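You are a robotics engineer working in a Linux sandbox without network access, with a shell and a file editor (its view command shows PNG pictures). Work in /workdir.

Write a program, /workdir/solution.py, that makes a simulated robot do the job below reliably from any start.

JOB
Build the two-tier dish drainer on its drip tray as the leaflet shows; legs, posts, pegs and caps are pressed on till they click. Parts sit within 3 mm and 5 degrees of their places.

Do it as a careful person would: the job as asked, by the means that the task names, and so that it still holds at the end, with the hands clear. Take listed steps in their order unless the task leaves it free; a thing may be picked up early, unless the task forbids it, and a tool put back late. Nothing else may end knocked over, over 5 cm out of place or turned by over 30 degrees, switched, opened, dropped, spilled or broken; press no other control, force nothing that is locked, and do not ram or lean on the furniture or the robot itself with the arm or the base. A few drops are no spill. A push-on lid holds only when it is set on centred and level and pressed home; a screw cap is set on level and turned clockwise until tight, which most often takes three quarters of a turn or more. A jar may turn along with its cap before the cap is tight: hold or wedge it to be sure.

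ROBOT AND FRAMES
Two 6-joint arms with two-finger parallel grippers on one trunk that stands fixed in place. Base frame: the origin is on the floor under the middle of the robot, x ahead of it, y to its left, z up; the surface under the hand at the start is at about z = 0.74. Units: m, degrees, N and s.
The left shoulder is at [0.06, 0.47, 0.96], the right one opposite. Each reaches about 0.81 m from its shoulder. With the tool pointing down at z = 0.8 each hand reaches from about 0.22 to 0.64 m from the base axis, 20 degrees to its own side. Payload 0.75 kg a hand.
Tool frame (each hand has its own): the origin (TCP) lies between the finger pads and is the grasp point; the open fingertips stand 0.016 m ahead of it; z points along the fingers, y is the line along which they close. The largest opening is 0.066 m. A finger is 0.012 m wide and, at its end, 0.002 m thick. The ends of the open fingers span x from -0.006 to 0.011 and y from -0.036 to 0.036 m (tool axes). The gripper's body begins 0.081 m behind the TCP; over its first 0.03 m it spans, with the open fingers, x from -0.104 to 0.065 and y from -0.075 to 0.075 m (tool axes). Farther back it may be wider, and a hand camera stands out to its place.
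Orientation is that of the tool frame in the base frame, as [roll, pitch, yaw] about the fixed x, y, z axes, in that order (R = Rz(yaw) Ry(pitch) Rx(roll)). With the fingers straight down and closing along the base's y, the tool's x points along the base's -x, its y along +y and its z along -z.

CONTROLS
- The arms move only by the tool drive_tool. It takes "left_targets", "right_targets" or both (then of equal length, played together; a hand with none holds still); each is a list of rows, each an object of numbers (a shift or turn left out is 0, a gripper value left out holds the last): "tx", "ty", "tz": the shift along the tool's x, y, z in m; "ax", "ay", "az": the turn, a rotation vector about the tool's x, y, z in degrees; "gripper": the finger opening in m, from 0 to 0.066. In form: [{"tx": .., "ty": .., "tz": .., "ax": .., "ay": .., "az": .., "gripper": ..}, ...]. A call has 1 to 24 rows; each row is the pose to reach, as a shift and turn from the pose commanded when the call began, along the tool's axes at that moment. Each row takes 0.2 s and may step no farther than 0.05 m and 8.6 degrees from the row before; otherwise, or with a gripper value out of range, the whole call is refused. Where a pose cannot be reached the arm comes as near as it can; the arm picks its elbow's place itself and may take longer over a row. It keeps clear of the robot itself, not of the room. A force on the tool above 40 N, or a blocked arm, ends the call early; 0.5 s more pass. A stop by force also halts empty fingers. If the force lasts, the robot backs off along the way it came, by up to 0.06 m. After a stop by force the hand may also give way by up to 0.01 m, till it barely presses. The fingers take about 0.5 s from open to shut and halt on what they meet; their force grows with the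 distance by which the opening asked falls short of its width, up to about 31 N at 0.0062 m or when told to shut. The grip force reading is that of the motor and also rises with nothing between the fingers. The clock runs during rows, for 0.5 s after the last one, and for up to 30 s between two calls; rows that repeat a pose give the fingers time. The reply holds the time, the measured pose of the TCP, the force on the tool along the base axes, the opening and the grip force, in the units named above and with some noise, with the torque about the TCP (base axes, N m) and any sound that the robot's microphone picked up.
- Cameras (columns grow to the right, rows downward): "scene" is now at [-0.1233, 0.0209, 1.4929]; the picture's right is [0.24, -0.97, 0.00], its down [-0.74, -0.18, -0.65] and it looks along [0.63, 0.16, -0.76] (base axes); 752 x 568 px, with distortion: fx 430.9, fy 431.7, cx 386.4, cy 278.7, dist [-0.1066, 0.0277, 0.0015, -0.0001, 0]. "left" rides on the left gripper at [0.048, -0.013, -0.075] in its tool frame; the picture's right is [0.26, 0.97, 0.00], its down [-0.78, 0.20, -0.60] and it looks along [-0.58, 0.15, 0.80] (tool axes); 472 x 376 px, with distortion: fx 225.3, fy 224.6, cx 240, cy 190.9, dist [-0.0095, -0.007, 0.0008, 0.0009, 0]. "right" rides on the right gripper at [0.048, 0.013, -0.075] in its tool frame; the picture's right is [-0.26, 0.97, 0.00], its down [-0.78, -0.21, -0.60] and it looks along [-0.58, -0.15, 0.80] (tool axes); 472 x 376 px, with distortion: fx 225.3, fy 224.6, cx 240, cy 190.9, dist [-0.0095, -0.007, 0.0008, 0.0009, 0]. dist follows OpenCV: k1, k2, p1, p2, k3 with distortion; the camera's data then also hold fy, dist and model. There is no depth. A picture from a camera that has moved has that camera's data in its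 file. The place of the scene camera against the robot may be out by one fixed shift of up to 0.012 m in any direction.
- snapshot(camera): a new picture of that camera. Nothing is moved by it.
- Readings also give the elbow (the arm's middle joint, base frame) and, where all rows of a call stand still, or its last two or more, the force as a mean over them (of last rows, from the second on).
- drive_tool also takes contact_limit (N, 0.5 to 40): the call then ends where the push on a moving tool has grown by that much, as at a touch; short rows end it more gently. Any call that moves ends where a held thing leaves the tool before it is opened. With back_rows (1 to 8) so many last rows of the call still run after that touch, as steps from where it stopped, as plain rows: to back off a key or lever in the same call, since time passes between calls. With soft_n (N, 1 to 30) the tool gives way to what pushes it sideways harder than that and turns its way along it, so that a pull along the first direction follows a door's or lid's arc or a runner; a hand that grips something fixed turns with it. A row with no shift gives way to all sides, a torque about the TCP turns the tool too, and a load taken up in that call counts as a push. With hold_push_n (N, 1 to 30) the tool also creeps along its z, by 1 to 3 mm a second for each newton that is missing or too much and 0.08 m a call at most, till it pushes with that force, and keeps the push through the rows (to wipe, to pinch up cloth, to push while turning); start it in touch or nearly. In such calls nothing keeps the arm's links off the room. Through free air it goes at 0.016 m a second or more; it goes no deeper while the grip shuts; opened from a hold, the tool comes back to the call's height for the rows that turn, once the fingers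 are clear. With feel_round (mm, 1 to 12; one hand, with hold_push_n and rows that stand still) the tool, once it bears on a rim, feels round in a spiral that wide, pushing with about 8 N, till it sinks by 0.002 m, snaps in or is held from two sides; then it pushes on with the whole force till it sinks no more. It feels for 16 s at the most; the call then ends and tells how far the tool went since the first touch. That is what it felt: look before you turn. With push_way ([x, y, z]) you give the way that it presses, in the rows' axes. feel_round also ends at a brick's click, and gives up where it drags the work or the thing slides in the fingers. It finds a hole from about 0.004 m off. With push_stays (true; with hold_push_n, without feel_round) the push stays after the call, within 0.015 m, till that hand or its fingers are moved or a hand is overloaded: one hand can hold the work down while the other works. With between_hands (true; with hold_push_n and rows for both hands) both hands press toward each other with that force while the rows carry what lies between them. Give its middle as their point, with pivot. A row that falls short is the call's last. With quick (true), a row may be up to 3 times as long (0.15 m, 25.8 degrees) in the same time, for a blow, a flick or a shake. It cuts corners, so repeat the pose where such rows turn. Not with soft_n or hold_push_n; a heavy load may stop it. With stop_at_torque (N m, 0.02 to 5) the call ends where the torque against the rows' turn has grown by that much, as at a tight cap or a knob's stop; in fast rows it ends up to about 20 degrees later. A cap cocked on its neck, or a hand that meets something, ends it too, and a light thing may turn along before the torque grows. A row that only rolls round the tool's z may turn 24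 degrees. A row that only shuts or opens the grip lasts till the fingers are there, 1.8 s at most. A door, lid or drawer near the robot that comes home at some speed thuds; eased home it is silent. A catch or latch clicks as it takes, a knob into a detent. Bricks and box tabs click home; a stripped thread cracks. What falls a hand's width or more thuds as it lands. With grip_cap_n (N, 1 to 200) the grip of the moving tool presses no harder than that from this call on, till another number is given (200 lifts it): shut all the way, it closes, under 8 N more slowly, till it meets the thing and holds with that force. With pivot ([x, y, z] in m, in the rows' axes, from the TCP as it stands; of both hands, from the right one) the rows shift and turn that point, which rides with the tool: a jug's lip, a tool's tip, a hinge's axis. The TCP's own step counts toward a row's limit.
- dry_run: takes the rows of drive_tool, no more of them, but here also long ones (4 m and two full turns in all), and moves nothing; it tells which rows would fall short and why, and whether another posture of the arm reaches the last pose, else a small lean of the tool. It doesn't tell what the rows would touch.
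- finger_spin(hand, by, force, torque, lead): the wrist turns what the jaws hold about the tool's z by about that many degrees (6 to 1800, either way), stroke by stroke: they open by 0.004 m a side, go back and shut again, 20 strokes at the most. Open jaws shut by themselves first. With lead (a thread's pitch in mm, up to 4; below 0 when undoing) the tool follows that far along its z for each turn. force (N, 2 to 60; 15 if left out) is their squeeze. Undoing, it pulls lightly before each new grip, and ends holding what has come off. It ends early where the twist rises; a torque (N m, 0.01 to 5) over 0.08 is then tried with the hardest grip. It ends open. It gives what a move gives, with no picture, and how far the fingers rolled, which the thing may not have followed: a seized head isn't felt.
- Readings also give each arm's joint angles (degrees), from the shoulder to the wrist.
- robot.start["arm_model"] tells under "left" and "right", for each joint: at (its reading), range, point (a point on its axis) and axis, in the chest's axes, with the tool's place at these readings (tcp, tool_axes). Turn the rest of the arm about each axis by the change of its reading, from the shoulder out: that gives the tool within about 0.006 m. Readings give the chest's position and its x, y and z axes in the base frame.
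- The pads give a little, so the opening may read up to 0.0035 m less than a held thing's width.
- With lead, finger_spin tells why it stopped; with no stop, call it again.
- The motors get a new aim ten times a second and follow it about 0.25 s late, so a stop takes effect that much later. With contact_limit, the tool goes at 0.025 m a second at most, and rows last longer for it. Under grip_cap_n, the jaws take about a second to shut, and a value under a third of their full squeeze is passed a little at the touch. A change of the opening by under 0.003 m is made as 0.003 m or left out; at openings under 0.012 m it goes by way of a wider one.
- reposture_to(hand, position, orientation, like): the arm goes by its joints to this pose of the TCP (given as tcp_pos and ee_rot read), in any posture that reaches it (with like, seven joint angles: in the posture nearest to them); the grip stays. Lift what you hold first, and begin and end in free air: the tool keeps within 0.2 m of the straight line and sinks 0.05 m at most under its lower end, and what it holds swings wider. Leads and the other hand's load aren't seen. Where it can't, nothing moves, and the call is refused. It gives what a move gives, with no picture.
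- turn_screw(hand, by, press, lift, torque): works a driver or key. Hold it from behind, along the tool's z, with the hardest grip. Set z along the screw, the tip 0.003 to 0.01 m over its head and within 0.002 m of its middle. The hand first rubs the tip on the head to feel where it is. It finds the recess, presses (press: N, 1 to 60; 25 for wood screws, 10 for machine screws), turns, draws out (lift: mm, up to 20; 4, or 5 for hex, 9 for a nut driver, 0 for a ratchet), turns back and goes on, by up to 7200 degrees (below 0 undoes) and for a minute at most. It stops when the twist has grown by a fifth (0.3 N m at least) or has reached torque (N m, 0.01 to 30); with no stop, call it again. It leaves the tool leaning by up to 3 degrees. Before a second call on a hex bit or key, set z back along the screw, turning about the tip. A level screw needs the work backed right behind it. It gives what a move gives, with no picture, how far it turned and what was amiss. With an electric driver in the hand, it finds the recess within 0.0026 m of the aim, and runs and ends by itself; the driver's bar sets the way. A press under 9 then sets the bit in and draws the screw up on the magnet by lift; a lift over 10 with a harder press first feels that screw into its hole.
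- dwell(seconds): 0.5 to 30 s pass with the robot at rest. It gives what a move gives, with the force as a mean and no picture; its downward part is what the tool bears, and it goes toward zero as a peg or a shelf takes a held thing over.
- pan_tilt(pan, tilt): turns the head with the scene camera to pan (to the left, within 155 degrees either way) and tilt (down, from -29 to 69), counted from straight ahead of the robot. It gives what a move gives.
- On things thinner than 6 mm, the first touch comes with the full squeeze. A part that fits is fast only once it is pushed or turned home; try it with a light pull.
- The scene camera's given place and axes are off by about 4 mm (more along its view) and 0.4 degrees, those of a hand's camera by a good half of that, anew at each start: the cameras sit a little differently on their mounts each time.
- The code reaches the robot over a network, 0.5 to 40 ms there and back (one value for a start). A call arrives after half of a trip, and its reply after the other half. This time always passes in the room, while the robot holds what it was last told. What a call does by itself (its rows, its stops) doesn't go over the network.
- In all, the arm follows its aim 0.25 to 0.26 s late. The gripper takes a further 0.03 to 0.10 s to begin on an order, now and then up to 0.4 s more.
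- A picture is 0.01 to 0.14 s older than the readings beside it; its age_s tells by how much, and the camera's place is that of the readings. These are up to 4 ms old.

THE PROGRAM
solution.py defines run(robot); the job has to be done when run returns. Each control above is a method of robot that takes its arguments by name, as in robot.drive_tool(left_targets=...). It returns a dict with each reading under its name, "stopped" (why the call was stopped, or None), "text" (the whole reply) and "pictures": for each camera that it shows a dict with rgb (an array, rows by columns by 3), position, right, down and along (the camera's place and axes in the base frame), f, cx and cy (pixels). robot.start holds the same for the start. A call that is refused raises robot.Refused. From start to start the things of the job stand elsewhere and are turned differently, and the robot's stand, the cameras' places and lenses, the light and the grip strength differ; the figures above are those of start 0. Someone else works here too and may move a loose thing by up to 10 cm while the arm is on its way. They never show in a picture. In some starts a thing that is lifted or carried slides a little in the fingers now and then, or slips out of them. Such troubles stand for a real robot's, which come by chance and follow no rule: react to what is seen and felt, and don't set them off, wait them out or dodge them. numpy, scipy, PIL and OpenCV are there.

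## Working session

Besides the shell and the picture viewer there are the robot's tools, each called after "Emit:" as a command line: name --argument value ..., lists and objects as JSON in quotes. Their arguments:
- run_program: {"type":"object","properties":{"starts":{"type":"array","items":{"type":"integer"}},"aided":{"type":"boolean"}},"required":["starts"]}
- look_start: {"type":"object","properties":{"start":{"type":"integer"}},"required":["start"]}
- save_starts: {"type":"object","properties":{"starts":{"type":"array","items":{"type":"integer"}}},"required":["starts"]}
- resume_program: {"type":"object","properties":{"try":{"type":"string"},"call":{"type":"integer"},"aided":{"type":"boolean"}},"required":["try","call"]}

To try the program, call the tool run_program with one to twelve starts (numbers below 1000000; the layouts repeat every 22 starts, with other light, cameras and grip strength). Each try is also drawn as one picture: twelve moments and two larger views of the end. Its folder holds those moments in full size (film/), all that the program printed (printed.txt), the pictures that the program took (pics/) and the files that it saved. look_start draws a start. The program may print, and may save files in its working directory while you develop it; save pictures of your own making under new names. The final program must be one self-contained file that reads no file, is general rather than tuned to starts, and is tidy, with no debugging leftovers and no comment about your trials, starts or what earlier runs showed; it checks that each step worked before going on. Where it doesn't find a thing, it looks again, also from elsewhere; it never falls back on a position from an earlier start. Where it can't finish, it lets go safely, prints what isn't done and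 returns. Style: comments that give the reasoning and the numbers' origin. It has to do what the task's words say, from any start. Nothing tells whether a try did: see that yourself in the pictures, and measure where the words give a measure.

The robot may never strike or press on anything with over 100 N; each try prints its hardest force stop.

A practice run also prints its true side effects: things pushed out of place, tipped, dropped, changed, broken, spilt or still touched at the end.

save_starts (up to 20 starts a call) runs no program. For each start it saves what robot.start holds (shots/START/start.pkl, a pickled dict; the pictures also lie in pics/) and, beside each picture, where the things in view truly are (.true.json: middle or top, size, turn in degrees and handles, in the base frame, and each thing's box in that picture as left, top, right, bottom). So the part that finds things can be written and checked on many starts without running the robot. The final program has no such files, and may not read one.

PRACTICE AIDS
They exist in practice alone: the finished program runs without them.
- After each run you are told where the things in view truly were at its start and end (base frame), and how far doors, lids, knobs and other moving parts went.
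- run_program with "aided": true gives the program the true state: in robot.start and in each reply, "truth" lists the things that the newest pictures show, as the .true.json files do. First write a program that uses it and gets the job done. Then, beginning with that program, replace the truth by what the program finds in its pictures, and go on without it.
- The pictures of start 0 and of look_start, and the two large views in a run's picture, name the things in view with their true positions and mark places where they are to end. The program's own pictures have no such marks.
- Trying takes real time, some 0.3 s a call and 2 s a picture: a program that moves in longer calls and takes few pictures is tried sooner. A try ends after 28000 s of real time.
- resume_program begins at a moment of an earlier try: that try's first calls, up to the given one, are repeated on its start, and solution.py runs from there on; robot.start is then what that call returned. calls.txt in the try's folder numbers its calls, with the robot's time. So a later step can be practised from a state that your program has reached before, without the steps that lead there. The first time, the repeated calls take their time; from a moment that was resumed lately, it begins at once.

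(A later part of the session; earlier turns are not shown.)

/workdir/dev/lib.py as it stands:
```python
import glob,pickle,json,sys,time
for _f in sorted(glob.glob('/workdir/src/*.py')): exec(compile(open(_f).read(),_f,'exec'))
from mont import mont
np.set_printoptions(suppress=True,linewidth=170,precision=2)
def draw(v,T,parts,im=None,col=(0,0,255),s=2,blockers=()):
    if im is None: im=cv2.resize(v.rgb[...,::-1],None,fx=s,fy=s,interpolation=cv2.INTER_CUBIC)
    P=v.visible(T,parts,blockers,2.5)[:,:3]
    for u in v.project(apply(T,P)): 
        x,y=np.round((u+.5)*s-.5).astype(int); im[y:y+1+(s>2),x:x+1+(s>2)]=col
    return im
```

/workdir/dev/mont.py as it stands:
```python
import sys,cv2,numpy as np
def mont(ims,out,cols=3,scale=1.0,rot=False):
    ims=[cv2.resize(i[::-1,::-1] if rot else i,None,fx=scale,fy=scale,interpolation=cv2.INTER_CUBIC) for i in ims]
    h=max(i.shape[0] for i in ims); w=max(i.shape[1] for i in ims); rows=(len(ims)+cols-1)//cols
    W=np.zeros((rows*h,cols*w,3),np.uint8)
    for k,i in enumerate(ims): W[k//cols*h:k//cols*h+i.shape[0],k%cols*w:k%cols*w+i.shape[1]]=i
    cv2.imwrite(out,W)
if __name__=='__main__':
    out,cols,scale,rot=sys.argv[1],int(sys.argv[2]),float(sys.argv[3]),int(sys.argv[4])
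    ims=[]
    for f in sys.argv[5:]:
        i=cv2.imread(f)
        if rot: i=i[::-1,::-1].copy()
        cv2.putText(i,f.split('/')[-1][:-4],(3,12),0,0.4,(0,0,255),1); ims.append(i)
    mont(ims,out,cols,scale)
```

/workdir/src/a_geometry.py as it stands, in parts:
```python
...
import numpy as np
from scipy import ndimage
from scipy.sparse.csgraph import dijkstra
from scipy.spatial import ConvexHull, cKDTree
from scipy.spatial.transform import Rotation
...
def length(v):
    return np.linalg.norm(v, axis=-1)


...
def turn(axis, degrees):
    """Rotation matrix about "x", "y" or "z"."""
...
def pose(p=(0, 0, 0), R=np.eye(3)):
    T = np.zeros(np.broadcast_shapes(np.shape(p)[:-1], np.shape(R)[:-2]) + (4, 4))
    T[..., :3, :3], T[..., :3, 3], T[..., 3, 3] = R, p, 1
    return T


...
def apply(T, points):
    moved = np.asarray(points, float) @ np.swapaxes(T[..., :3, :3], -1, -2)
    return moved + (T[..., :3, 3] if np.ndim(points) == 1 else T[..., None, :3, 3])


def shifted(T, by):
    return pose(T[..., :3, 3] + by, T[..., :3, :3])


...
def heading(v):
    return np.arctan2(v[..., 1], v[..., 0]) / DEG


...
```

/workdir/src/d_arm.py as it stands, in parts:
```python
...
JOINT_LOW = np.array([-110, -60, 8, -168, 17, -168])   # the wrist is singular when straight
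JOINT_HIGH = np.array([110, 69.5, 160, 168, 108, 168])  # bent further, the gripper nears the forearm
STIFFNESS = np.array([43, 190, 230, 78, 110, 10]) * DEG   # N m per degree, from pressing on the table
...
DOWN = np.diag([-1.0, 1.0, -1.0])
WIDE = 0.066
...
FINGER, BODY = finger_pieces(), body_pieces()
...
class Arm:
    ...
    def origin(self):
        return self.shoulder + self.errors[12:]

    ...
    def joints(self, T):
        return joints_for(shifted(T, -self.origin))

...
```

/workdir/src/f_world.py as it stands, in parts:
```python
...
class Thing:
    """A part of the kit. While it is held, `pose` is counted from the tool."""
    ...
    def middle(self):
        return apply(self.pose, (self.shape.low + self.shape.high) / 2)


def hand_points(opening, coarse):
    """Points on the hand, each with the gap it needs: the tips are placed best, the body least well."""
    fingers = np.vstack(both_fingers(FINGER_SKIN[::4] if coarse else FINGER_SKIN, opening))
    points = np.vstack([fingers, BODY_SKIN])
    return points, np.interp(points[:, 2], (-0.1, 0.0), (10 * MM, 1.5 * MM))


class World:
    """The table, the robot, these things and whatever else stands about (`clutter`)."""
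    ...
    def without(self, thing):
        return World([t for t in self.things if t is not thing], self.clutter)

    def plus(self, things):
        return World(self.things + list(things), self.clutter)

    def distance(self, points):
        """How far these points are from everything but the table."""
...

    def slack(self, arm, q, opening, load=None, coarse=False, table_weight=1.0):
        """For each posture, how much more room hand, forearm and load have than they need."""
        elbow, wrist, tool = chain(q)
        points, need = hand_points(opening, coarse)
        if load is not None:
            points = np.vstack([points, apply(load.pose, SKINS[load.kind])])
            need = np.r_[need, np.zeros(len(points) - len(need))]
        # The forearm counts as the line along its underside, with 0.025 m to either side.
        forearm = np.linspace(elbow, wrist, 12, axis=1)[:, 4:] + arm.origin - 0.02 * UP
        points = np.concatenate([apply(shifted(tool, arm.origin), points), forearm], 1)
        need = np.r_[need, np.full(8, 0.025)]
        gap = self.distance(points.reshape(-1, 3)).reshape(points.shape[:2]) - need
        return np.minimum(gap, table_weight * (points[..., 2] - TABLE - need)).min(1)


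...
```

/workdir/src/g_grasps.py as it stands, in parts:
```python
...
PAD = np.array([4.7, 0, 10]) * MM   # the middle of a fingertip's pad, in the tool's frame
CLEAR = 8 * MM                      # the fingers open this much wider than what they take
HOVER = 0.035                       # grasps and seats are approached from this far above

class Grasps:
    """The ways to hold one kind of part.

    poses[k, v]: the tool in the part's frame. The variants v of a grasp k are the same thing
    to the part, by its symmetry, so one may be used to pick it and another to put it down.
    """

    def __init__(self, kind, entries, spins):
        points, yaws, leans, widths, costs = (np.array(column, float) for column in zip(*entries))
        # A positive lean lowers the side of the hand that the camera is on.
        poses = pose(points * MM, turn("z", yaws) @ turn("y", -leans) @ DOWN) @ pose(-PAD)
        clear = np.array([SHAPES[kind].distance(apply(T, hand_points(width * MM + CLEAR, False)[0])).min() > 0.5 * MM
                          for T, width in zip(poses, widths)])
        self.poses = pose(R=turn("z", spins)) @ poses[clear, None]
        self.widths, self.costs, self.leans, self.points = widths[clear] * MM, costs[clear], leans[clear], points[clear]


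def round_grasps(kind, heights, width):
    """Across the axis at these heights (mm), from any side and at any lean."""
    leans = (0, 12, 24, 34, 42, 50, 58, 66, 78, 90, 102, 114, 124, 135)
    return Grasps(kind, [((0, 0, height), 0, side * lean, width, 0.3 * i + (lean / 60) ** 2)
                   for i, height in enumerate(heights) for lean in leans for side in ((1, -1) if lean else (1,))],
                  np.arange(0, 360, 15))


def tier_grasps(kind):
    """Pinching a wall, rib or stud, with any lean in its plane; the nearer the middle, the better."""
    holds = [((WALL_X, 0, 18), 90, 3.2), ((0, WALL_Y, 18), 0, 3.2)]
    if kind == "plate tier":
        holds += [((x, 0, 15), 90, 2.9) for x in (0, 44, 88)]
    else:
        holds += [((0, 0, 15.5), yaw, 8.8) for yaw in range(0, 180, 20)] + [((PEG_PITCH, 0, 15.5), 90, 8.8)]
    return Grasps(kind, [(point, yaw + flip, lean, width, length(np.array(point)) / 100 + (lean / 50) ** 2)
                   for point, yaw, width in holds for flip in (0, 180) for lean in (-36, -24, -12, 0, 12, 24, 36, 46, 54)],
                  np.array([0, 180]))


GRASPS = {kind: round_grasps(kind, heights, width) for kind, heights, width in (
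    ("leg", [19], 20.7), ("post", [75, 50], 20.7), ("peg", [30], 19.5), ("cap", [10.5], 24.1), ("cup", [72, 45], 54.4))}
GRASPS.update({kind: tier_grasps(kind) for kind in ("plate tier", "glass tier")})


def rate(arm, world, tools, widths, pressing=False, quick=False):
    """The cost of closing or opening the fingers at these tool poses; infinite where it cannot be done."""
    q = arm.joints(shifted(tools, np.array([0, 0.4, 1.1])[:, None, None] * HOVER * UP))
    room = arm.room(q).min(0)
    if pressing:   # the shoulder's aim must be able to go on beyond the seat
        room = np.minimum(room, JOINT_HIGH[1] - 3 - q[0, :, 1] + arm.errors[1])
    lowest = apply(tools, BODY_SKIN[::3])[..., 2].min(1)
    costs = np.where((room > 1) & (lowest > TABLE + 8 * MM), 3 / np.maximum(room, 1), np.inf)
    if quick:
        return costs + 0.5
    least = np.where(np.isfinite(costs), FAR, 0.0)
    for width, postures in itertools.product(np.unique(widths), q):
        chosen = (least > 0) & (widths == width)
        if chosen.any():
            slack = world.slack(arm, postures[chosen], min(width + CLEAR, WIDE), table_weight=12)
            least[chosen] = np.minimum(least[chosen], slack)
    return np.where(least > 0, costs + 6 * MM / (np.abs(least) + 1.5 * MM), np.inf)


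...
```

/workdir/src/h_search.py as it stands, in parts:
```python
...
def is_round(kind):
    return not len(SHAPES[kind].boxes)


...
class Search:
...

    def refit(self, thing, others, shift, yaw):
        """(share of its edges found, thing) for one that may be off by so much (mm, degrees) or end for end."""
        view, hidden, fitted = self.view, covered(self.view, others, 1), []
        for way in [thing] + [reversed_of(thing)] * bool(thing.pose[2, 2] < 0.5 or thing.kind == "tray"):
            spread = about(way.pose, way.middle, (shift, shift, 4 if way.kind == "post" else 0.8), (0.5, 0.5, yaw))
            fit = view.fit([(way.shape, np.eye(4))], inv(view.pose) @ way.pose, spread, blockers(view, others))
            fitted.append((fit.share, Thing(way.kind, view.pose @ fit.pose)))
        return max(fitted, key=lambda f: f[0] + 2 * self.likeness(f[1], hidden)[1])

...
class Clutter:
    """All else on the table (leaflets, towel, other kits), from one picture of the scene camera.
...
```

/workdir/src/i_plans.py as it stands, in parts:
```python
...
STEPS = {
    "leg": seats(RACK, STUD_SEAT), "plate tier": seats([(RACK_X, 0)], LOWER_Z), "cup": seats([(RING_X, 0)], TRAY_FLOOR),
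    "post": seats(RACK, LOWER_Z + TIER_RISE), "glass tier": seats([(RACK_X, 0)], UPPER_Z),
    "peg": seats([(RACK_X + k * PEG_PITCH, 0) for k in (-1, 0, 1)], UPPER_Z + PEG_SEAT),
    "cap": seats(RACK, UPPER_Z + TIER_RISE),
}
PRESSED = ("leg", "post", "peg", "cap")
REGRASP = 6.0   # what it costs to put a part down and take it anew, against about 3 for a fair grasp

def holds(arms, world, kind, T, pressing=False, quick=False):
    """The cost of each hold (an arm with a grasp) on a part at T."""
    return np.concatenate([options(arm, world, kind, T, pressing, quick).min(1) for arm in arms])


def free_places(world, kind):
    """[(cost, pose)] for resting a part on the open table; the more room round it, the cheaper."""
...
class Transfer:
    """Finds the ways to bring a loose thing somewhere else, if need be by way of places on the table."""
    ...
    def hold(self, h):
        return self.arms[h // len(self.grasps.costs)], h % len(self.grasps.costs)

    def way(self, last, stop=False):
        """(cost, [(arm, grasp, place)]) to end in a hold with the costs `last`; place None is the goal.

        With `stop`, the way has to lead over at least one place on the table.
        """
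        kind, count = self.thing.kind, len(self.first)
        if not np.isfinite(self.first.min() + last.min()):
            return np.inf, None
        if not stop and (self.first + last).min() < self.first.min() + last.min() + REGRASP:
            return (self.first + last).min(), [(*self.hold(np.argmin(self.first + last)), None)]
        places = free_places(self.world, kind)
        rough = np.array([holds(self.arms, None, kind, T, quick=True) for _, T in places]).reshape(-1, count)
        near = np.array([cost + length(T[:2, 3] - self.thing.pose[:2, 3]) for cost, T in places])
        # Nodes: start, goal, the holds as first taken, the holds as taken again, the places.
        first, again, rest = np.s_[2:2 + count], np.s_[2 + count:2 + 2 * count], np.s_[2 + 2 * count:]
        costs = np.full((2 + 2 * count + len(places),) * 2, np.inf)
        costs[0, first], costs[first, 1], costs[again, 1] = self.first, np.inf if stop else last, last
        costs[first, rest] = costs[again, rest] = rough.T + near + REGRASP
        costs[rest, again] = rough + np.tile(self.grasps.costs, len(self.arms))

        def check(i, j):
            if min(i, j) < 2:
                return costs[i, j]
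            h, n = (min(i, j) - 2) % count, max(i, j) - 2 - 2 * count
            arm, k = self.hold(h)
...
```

```bash
cd /workdir; python3 - <<'E'
s=open('src/h_search.py').read()
s=s.replace('(shift, shift, 4 if way.kind == "post" else 0.8)','(shift, shift, rise)').replace("def refit(self, thing, others, shift, yaw):","def refit(self, thing, others, shift, yaw, rise=0.8):")
open('src/h_search.py','w').write(s)
s=open('src/a_geometry.py').read()
s=s.replace("from scipy import ndimage\n","from scipy import ndimage\nfrom scipy.optimize import linear_sum_assignment\n")
open('src/a_geometry.py','w').write(s)
E
cat > src/k_job.py <<'E'
# ---------------------------------------------------------------- the job

class Job(Hands):
    """Goes through the leaflet's steps, and decides what is moved where."""

    def open_seats(self, kind):
        return [seat for seat in STEPS[kind] if not any(part.pose is seat for part in self.built)]

    def world_at(self, kind):
        """The world as it will be when the step with this kind of part begins."""
        earlier = list(STEPS)[:list(STEPS).index(kind)]
        coming = [Thing(k, self.calibration.tray @ seat) for k in earlier for seat in self.open_seats(k)]
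        return World([t for t in self.loose if t.kind not in earlier] + self.drainer + coming, self.clutter)

    def choose(self, kind):
        """(thing, moves, seat) for the next part of this kind, or None."""
        world, tray = self.world, self.calibration.tray
        # The far seats come first: the hands would have to reach them over the near parts.
        seats = sorted(self.open_seats(kind), key=lambda seat: -(tray @ seat)[0, 3])
        transfers = [Transfer(self.arms, world, thing) for thing in self.loose if thing.kind == kind]
        lasts = [holds(self.arms, world, kind, tray @ seat, kind in PRESSED) for seat in seats]
        costs = np.array([[min((t.first + last).min(), t.first.min() + last.min() + 2 * REGRASP, 1e3)
                           for t in transfers] for last in lasts]).reshape(len(seats), -1)
        pairs = list(zip(*linear_sum_assignment(costs)))
        for i, j in pairs + [pair for pair in np.ndindex(costs.shape) if pair not in pairs]:
            _, moves = transfers[j].way(lasts[i])
            if moves:
                return transfers[j].thing, moves, seats[i]
        return None

    def fetch_early(self, kind):
        """(thing, moves, None) for a later part that this step would shut in behind the drainer, or None."""
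        later = list(STEPS)[list(STEPS).index(kind) + 1:]
        for thing in [t for t in self.loose if t.kind in later]:
            future = self.world_at(thing.kind)
            if Transfer(self.arms, future, thing).first.min() < AWKWARD:
                continue
            moves = Transfer(self.arms, self.world, thing).aside(future)
            if moves:
                return thing, moves, None
        return None
E
python3 - <<'E'
s=open('/workdir/src/i_plans.py').read()
s=s.replace('''REGRASP = 6.0 ''','''AWKWARD = 5.0   # a grasp that costs this much has a millimetre or a few degrees to spare
REGRASP = 6.0 ''')
s=s.replace('''    def way(self, last, stop=False):
        """(cost, [(arm, grasp, place)]) to end in a hold with the costs `last`; place None is the goal.

        With `stop`, the way has to lead over at least one place on the table.
        """
''','''    def aside(self, future, first=None):
        """One move to a place where the thing is easy to take again in the `future` world, or None."""
        kind, first = self.thing.kind, self.first if first is None else first
        own = np.tile(self.grasps.costs, len(self.arms))
        both = self.world.plus(t for t in future.without(self.thing).things if t not in self.world.things)
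        rated = []
        for cost, T in free_places(both, kind) if np.isfinite(first.min()) else ():
            rough = holds(self.arms, None, kind, T, quick=True)
            rated.append((cost + length(T[:2, 3] - self.thing.pose[:2, 3]) + (first + rough).min() + (own + rough).min(), T))
        for _, T in sorted(rated, key=lambda r: r[0])[:12]:
            costs = first + holds(self.arms, self.world, kind, T)
            if np.isfinite(costs.min()) and (own + holds(self.arms, both, kind, T)).min() < AWKWARD - 1:
                return [(*self.hold(np.argmin(costs)), T)]
        return None

    def way(self, last):
        """(cost, [(arm, grasp, place)]) to end in a hold with the costs `last`; place None is the goal."""
''')
s=s.replace("if not stop and (self.first","if (self.first").replace("np.inf if stop else last, last","last, last")
open('/workdir/src/i_plans.py','w').write(s)
E
cd dev; cat > t19.py <<'E'
from lib import *
np.seterr(all='ignore')
def load(l):
    d=pickle.load(open(f'../shots/{l}/start.pkl','rb'))
    class R: start=d
    J=Job(R); th,gaps,bare=pickle.load(open(f'/tmp/w{l}.pkl','rb')); C=Clutter.__new__(Clutter); C.gaps,C.bare=gaps,bare; J.clutter=C
    J.calibration.place[:]=(*th[0][1][:2,3],heading(th[0][1][:3,0])); J.loose=[Thing(k,T) for k,T in th[1:]]
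    return J
def sim(J,verbose=False):
    out=[]
    for kind in STEPS:
        line=''
        for _ in range(6):
            p=J.fetch_early(kind)
            if not p: break
            t,m,_=p; line+=' <%s %s>'%(t.kind,np.round(t.middle[:2],2)); t.pose=m[-1][2]
        while J.open_seats(kind) and any(t.kind==kind for t in J.loose):
            p=J.choose(kind)
            if not p:
                line+=' FAIL'+str([(np.round(t.middle[:2],2).tolist(),round(Transfer(J.arms,J.world,t).first.min(),1)) for t in J.loose if t.kind==kind])+str([round(holds(J.arms,J.world,kind,J.calibration.tray@s,kind in PRESSED).min(),1) for s in J.open_seats(kind)]); break
            t,m,seat=p; g=GRASPS[kind]; w=J.world.without(t); P=t.pose; worst=0
            for a,k,T in m:
                T=J.calibration.tray@seat if T is None else T
                worst=max(worst,rate(a,w,P@g.poses[k],g.widths[k]).min(),rate(a,w,T@g.poses[k],g.widths[k]).min()); P=T
            line+=' '+'>'.join('%s%.0f'%(a.name[0],g.leans[k])+('' if is_round(kind) else str(g.points[k][:2].astype(int).tolist())) for a,k,_ in m)+('!%.0f'%worst if worst>3 else '')
            J.loose.remove(t); J.built.append(Thing(kind,seat))
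        J.loose=[t for t in J.loose if t.kind!=kind]; J.built+=[Thing(kind,s) for s in J.open_seats(kind)]
        out.append(kind[:3]+line)
    return ' | '.join(out)
if __name__=='__main__':
  for l in map(int,sys.argv[1:]):
    t0=time.time(); o=sim(load(l)); print(l,'%.0fs'%(time.time()-t0),o,flush=True)
E
python3 t19.py 0 1 2 3 4 5 6 7 8 9 10 > /tmp/o1 & python3 t19.py 11 12 13 14 15 16 17 18 19 20 21 > /tmp/o2; wait; cat /tmp/o1 /tmp/o2
```

```text
0 47s leg l58 l50!4 l-90>l-42 l-114>l-42 | pla l-12[0, 0] | cup l34 | pos l12 l-12 l0 l12 | gla l46[0, 67] | peg r114>l-42 r-66!3 FAIL[([0.58, -0.06], np.float64(inf))][np.float64(0.5)] | cap l12 l-24 l12 l12
1 65s leg l-42 l-50 r-50 FAIL[([0.64, 0.07], np.float64(inf))][np.float64(0.9)] | pla l-24[0, 0] | cup r-34 | pos l24 l66 l12 l34 | gla r24[0, 0] | peg r-66 r-58 FAIL[([0.32, -0.3], np.float64(2.9))][np.float64(0.5)] | cap l24 r24 r50 r12
2 23s leg l-90>l-42 l-50 r-50 FAIL[([0.61, 0.07], np.float64(inf))][np.float64(0.9)] | pla l-12[0, 0] | cup r24 | pos l12 l34 l-12 l12 | gla r36[0, 0] | peg r-58 r-58 FAIL[([0.62, -0.04], np.float64(inf))][np.float64(0.5)] | cap l12 r34 l12 r12
3 22s leg <peg [ 0.64 -0.16]> l-90>r-42 l58 l58 l-50 | pla l12[44, 0] | cup r-12 | pos l-58 l-12 l34 l-12 | gla r24[0, 0] | peg r-42 r-58 r-42 | cap r24 r12 l34 FAIL[([0.65, -0.05], np.float64(inf))][np.float64(1.1)]
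4 24s leg r-90>l50 r-66>r-42 l50 l-50 | pla l-12[0, 0] | cup r-12 | pos l12 l42 l12 l24 | gla r36[0, 0] | peg r-50 r-66 r-42 | cap l-24 l12 r12 FAIL[([0.64, -0.04], np.float64(inf))][np.float64(1.2)]
5 19s leg l-114>l-42 r50 r50 r-50 | pla l-24[0, 0] | cup r-12 | pos l24 l58 l-24 l-34 | gla r24[0, 0] | peg r-66 r-58 | cap l24 r24 l12 r12
6 141s leg l-42 r58 r58 r-50 | pla l-36[0, 67] | cup r-24 | pos l34 l-42>r-42 l-34 l58 | gla r12[0, 0] | peg FAIL[([0.34, -0.18], np.float64(3.7)), ([0.35, -0.34], np.float64(3.2)), ([0.67, -0.5], np.float64(4.3))][np.float64(0.5), np.float64(0.5), np.float64(0.5)] | cap l34 r12 r24 r12
7 28s leg <peg [ 0.62 -0.26]> <peg [ 0.38 -0.22]> r-42 r-42 r-50 r124>l-42 | pla l-24[88, 0] | cup r12 | pos l-42>r-42 l-50 l58 l-42 | gla r-12[0, 0] | peg r-42 r-42 FAIL[([0.63, -0.07], np.float64(inf))][np.float64(0.5)] | cap r12 l34 r0 r24
8 20s leg l58 l-42 l-50 l50 | pla l0[0, 0] | cup r-12 | pos l-12 l34 l0 l12 | gla r-36[112, 0] | peg l-42 r-66 r-42 | cap l24 r42 l0 r24
9 92s leg r-50 l58 r-50 l-78>l-42 | pla l-24[0, 0] | cup r-12 | pos l58 l24 l-50 l-12 | gla r24[0, 0] | peg r78 FAIL[([0.61, -0.26], np.float64(3.4)), ([0.64, -0.5], np.float64(3.2))][np.float64(0.5), np.float64(0.5)] | cap r24 l24 r12 l12
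10 45s leg r-42 r-114>r-42 r-50 r-50 | pla l36[88, 0] | cup r34 | pos l-42>r-42 l34 l66 l12 | gla r12[0, 0] | peg r-42 r-42 FAIL[([0.42, -0.36], np.float64(2.9))][np.float64(0.5)] | cap r12 l34 r12 r24
11 80s leg r-78>r-42 r58 l-42 FAIL[([0.65, 0.06], np.float64(inf))][np.float64(1.2)] | pla l-36[0, 67] | cup r24 | pos l-42>r-42 l24 l-58 l12 | gla r-12[0, 0] | peg r78 FAIL[([0.66, -0.3], np.float64(inf)), ([0.56, -0.35], np.float64(2.4))][np.float64(0.5), np.float64(0.5)] | cap r-12 l34 r12 r24
12 24s leg r78>l-42!4 l-66>r-42 l-50 r-50 | pla l46[0, 67] | cup r12 | pos l42 l-42>r-42 l-34 l-42>r-42 | gla r-12[0, 0] | peg FAIL[([0.7, -0.14], np.float64(inf))][np.float64(0.5), np.float64(0.5), np.float64(0.5)] | cap l42 r24 r24 r12
13 30s leg <cap [ 0.64 -0.13]> r-42 r-66>r-42 r-50 FAIL[([0.63, -0.03], np.float64(inf))][np.float64(1.3)] | pla l-24[44, 0] | cup r-12 | pos l24 l-42>r-42 l12 l-42 | gla r12[0, 0] | peg r-42 r-42 FAIL[([0.65, -0.25], np.float64(inf))][np.float64(0.5)] | cap l24 r12 r-24 r12
14 81s leg l50 r50 r-42 r50 | pla l-36[0, 67] | cup r12 | pos l34 l-42>r-42 l-12 l-50 | gla r-24[0, 0] | peg r-66 FAIL[([0.59, -0.37], np.float64(2.8))][np.float64(0.5), np.float64(0.5)] | cap l42 r24 r34 r0
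15 20s leg l-66>r-42 l-50 l50 FAIL[([0.61, -0.05], np.float64(inf))][np.float64(1.1)] | pla l12[44, 0] | cup r-12 | pos l12 l-58 l-12 l34 | gla r24[0, 0] | peg r-42 | cap l24 r50 l12 r12
16 27s leg <cap [ 0.66 -0.08]> l-42 r-42 l-50 r-50 | pla l46[0, 67] | cup r-42 | pos l-50 l-50>r-50 l-34 l-50>r-50 | gla r24[0, 0] | peg r-42 | cap l42 r24 l24 r12
17 27s leg <cap [0.65 0.13]> r-42 l58 l50 r58 | pla l-12[0, 0] | cup r34 | pos l34 l12 l0 l12 | gla r46[0, 0] | peg r102>l-42 l-42 FAIL[([0.67, -0.41], np.float64(inf))][np.float64(0.5)] | cap r42 l12 l12 r24
18 35s leg <post [0.66 0.  ]> <peg [ 0.65 -0.15]> l58 r58 l-50 l-66>r-42 | pla l-36[0, 67] | cup r-12 | pos l-42 l-34 l50>r-42 l-58 | gla r-12[0, 0] | peg r24 r-58 r-42!3 | cap l34 r12 l12 r12
19 35s leg <peg [ 0.61 -0.16]> r-78>r-42 r58 l-42 r-50 | pla l-24[0, 67] | cup r34 | pos l34 l-42>r-42 l34 l50 | gla r-12[0, 0] | peg r-42 r-66 r78 | cap r-42 r12 r24 r12
20 30s leg <cap [0.62 0.04]> <peg [ 0.58 -0.17]> r90>l-42 r50 l58 r-50 | pla l0[44, 0] | cup r-12 | pos l12 l-42 l12 l24 | gla r36[0, 0] | peg r-50 r-58 r-42 | cap l12 r34 l12 r12
21 93s leg l-42 r50 r-42 r-50 | pla l-12[44, 0] | cup r-12 | pos l24 l-66!3 l12 l34 | gla r-24[0, 0] | peg r-66 FAIL[([0.57, -0.24], np.float64(2.9))][np.float64(0.5), np.float64(0.5)] | cap l-24 r24 l12 r12
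```

```bash
cd /workdir; python3 - <<'E'
s=open('src/g_grasps.py').read()
s=s[:s.index('class Grasps')]+'''class Grasps:
    """The ways to hold one kind of part, from rows (point, yaw, lean, how far out on the pads, width, cost).

    poses[k, v]: the tool in the part's frame. The variants v of a grasp k are the same thing
    to the part, by its symmetry, so one may be used to pick it and another to put it down.
    """

    def __init__(self, kind, rows, spins):
        points, yaws, leans, outs, widths, costs = (np.array(column, float) for column in zip(*rows))
        # A positive lean lowers the side of the hand that the camera is on.
        poses = pose(points * MM, turn("z", yaws) @ turn("y", -leans) @ DOWN) @ pose(-PAD - outs[:, None] * MM * UP)
        clear = np.array([SHAPES[kind].distance(apply(T, hand_points(width * MM + CLEAR, False)[0])).min() > 0.5 * MM
                          for T, width in zip(poses, widths)])
        self.poses = pose(R=turn("z", spins)) @ poses[clear, None]
        self.widths, self.costs, self.firm = widths[clear] * MM, costs[clear], outs[clear] == 0
        self.leans, self.points = leans[clear], points[clear]


def round_grasps(kind, heights, width):
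    """Across the axis at these heights (mm), from any side and at any lean.

    Held by the very tips, a part can be had from a little farther off and nearer the table.
    """
    leans = [0, 12, 24, 32, 38, 42, 45, 48, 52, 58, 66, 78, 90]
    leans += [180 - lean for lean in leans[5:-1]]
    return Grasps(kind, [((0, 0, height), 0, side * lean, out, width, 0.3 * i + (min(lean, 90) / 60) ** 2 + 0.4 * out)
                         for i, height in enumerate(heights) for lean in leans for side in {1, -1 if lean else 1}
                         for out in ((0, 3.5) if side > 0 or lean > 60 else (0,))], np.arange(0, 360, 10))


def tier_grasps(kind):
    """Pinching a wall, rib or stud, with any lean in its plane; the nearer the middle, the better."""
    holds = [((WALL_X, 0, 18), 90, 3.2), ((0, WALL_Y, 18), 0, 3.2)]
    if kind == "plate tier":
        holds += [((x, 0, 15), 90, 2.9) for x in (0, 22, 44, 66, 88)]
    else:
        holds += [((0, 0, 15.5), yaw, 8.8) for yaw in range(0, 180, 20)] + [((PEG_PITCH, 0, 15.5), 90, 8.8)]
    return Grasps(kind, [(point, yaw + flip, lean, 0, width, length(np.array(point[:2])) / 30 + (lean / 50) ** 2)
                         for point, yaw, width in holds for flip in (0, 180)
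                         for lean in (-36, -24, -12, 0, 12, 24, 32, 40, 46, 54)], np.array([0, 180]))


GRASPS = {kind: round_grasps(kind, heights, width) for kind, heights, width in (
    ("leg", [19], 20.7), ("post", [75, 50], 20.7), ("peg", [30], 19.5), ("cap", [10.5], 24.1), ("cup", [72, 45], 54.4))}
GRASPS.update({kind: tier_grasps(kind) for kind in ("plate tier", "glass tier")})


def over_table(tools, openings):
    """How much more room the hand has over the table than it needs."""
    up, room = tools[:, 2, :3], []
    for corners, apart in ((np.vstack(FINGER), openings / 2), (np.vstack(BODY), 0)):
        lowest = up[:, ::2] @ corners[:, ::2].T - np.abs(up[:, 1:2] * corners[:, 1]) - needed(corners)
        room.append(lowest.min(1) - np.abs(up[:, 1]) * apart)
    return np.minimum(*room) + tools[:, 2, 3] - TABLE


def rate(arm, world, tools, widths, pressing=False):
    """The cost of closing or opening the fingers at these tool poses; infinite where it cannot be done.

    Without a world, only the table and the arm's reach count.
    """
    openings = np.broadcast_to(np.minimum(widths + CLEAR, WIDE), len(tools))
    costs, least = np.full(len(tools), np.inf), 12 * over_table(tools, openings)   # the table's height is well known
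    chosen = np.nonzero(least > 0)[0]
    q = arm.joints(shifted(tools[chosen], np.array([0, 0.4, 1.1])[:, None, None] * HOVER * UP))
    room = arm.room(q).min(0)
    if pressing:   # the shoulder's aim must be able to go on beyond the seat
        room = np.minimum(room, JOINT_HIGH[1] - 3 - q[0, :, 1] + arm.errors[1])
    chosen, q, room = chosen[room > 0], q[:, room > 0], room[room > 0]
    least = np.minimum(least[chosen], 0.02)
    for opening, postures in itertools.product(np.unique(openings), q if world else ()):
        left = (least > 0) & (openings[chosen] == opening)
        if left.any():
            least[left] = np.minimum(least[left], world.slack(arm, postures[left], opening, table=False))
    costs[chosen] = np.where(least > 0, 4 / (room + 1) + 6 * MM / (np.abs(least) + 1.5 * MM), np.inf)
    return costs


def options(arm, world, kind, T, pressing=False):
    """Costs [grasp, variant] of holding a part of this kind that is at pose T."""
    grasps = GRASPS[kind]
    shape = grasps.poses.shape[:2]
    if length(T[:2, 3] - arm.origin[:2]) > 0.76 + SHAPES[kind].high.max():
        return np.full(shape, np.inf)
    costs = rate(arm, world, (T @ grasps.poses).reshape(-1, 4, 4), np.repeat(grasps.widths, shape[1]), pressing)
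    return np.where(grasps.firm[:, None] | (not pressing), costs.reshape(shape), np.inf)
'''
open('src/g_grasps.py','w').write(s)
s=open('src/f_world.py').read()
s=s.replace('''def hand_points(opening, coarse):
    """Points on the hand, each with the gap it needs: the tips are placed best, the body least well."""
''','''def needed(points):
    """The gap that points of the hand need: the tips are placed best, the body least well."""
    return np.interp(points[:, 2], (-0.1, 0.0), (8 * MM, 1.5 * MM))


def hand_points(opening, coarse):
''').replace("np.interp(points[:, 2], (-0.1, 0.0), (10 * MM, 1.5 * MM))","needed(points)")
s=s.replace("coarse=False, table_weight=1.0):","coarse=False, table=True):").replace("return np.minimum(gap, table_weight * (points[..., 2] - TABLE - need)).min(1)","return (np.minimum(gap, points[..., 2] - TABLE - need) if table else gap).min(1)")
open('src/f_world.py','w').write(s)
s=open('src/i_plans.py').read()
s=s.replace("pressing=False, quick=False","pressing=False").replace("T, pressing, quick)","T, pressing)").replace(", quick=True","")
open('src/i_plans.py','w').write(s)
s=open('src/d_arm.py').read()
s=s.replace("110, 69.5, 160","110, 70, 160")
open('src/d_arm.py','w').write(s)
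E
cd dev; sed -i 's/round(Transfer(J.arms,J.world,t).first.min(),1))/float(round(Transfer(J.arms,J.world,t).first.min(),1)))/; s/\[round(holds(J.arms,J.world,kind,J.calibration.tray@s,kind in PRESSED).min(),1) for/[float(round(holds(J.arms,J.world,kind,J.calibration.tray@s,kind in PRESSED).min(),1)) for/' t19.py
python3 t19.py 0 1 2 3 4 5 6 7 8 9 10 > /tmp/o1 & python3 t19.py 11 12 13 14 15 16 17 18 19 20 21 > /tmp/o2; wait; cat /tmp/o1 /tmp/o2
```

```text
Still running in the background as job /tmp/bash_jobs.1000/c6724063ec7d (pid 3995).
```

```bash
cat /tmp/o1 /tmp/o2
```

```text
0 88s leg <peg [ 0.58 -0.06]> l58 l52 l102>l45 l122>l-38 | pla l-12[0, 0] | cup l38 | pos l12 l24 l0 l12 | gla l46[0, 67] | peg r114>l-42 l-66 r-58 | cap l12 l38 l12 l12
1 60s leg l-45 l-48 r-52 FAIL[([0.64, 0.07], inf)][0.9] | pla l-24[0, 0] | cup r-32 | pos l24 l-58 l12 l32 | gla r24[0, 0] | peg r-90>r-42 r-66 r-52 | cap l24 r24 r45 r12
2 77s leg l-90>l-42 l52>l32 l-52 r-52 | pla l-12[0, 0] | cup r-24 | pos l12 l32 l-12 l-12 | gla r40[0, 0] | peg r-58 r-52 FAIL[([0.62, -0.04], inf)][0.5] | cap l12 r32 l12 r12
3 74s leg <cap [ 0.65 -0.05]> r66!4 l58 l66 l52!5 | pla l-12[22, 0] | cup r-12 | pos l58 l24 l32 l12 | gla r24[0, 0] | peg r-42 r-58 r114>r-42 | cap r24 l32 r12 r38
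4 84s leg <cap [ 0.64 -0.04]> l45 r-102>r-38 l-52 r-52 | pla l-12[0, 0] | cup r12 | pos l12 l-42 l0 l24 | gla r40[0, 0] | peg r-58 r-66 r-42 | cap l38 r32 l12 r12
5 67s leg l122>l-38 r45 r52 r-52 | pla l-24[0, 0] | cup r-12 | pos l24 l58 l-24 l32 | gla r24[0, 0] | peg r-66 r-52 | cap l24 r24 l12 r12
6 80s leg l-42 r58 r58 r-48 | pla l-36[0, 67] | cup r-24 | pos l38 l-38>r-38 l24 l-58 | gla r12[0, 0] | peg r66>r24 r114>r-42 r-102>r-42 | cap r38 r12 r24 r12
11 85s leg r-78>r-38 r58 l-42 FAIL[([0.65, 0.06], inf)][1.3] | pla l-36[0, 67] | cup r24 | pos l-38>r-38 l-32 l-58 l12 | gla r-12[0, 0] | peg r78 r-66 r-78>r-42 | cap r12 l32 r12 r32
12 59s leg l58 r78>r-38 l66 r-52 | pla l46[0, 67] | cup r12 | pos l42 l-38>r-38 l32 l-38>r-38 | gla r-12[0, 0] | peg FAIL[([0.7, -0.14], inf)][0.5, 0.5, 0.5] | cap l42 r24 r24 r12
13 73s leg <cap [ 0.64 -0.13]> r-42 l66 r-48 FAIL[([0.63, -0.03], inf)][1.3] | pla l-24[44, 0] | cup r-12 | pos l24 l-38>r-38 l12 l45 | gla r12[0, 0] | peg r114>r-42 r-42 r-42 | cap l24 r12 r-24 r12
14 65s leg l52 r52 r-38 r48 | pla l46[44, 0] | cup r12 | pos l32 l-38>r-38 l-12 l52 | gla r-24[0, 0] | peg r-66 r78!4 | cap l38 r24 r32 r12
15 70s leg l45 r128>r-38!4 l66 l45 | pla l-12[22, 0] | cup r12 | pos l12 l58 l12 l32 | gla r24[0, 0] | peg r-42 | cap l24 r48 l12 r12
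16 55s leg <cap [ 0.66 -0.08]> l-48 r-42 l-38 r-52 | pla l46[0, 67] | cup r-42 | pos l42 l-38>r-38 l-32 l-66 | gla r24[0, 0] | peg r-42 | cap l42 r24 l24 r12
17 81s leg <cap [0.65 0.13]> r52 l58 l45 r-38 | pla l-12[0, 0] | cup r-38 | pos l32 l12 l12 l12 | gla r46[0, 0] | peg r66>l-32 r102>r-52 r-42 | cap r38 l12 l12 r24
18 66s leg <peg [ 0.65 -0.15]> l58 r-52 l-48 l-66>r-42 | pla l46[44, 0] | cup r-12 | pos l-38 l-24 l58 FAIL[([0.66, 0.0], inf)][0.4] | gla r-12[0, 0] | peg r24 r-58 r-42 | cap l32 r12 l12 r12
```

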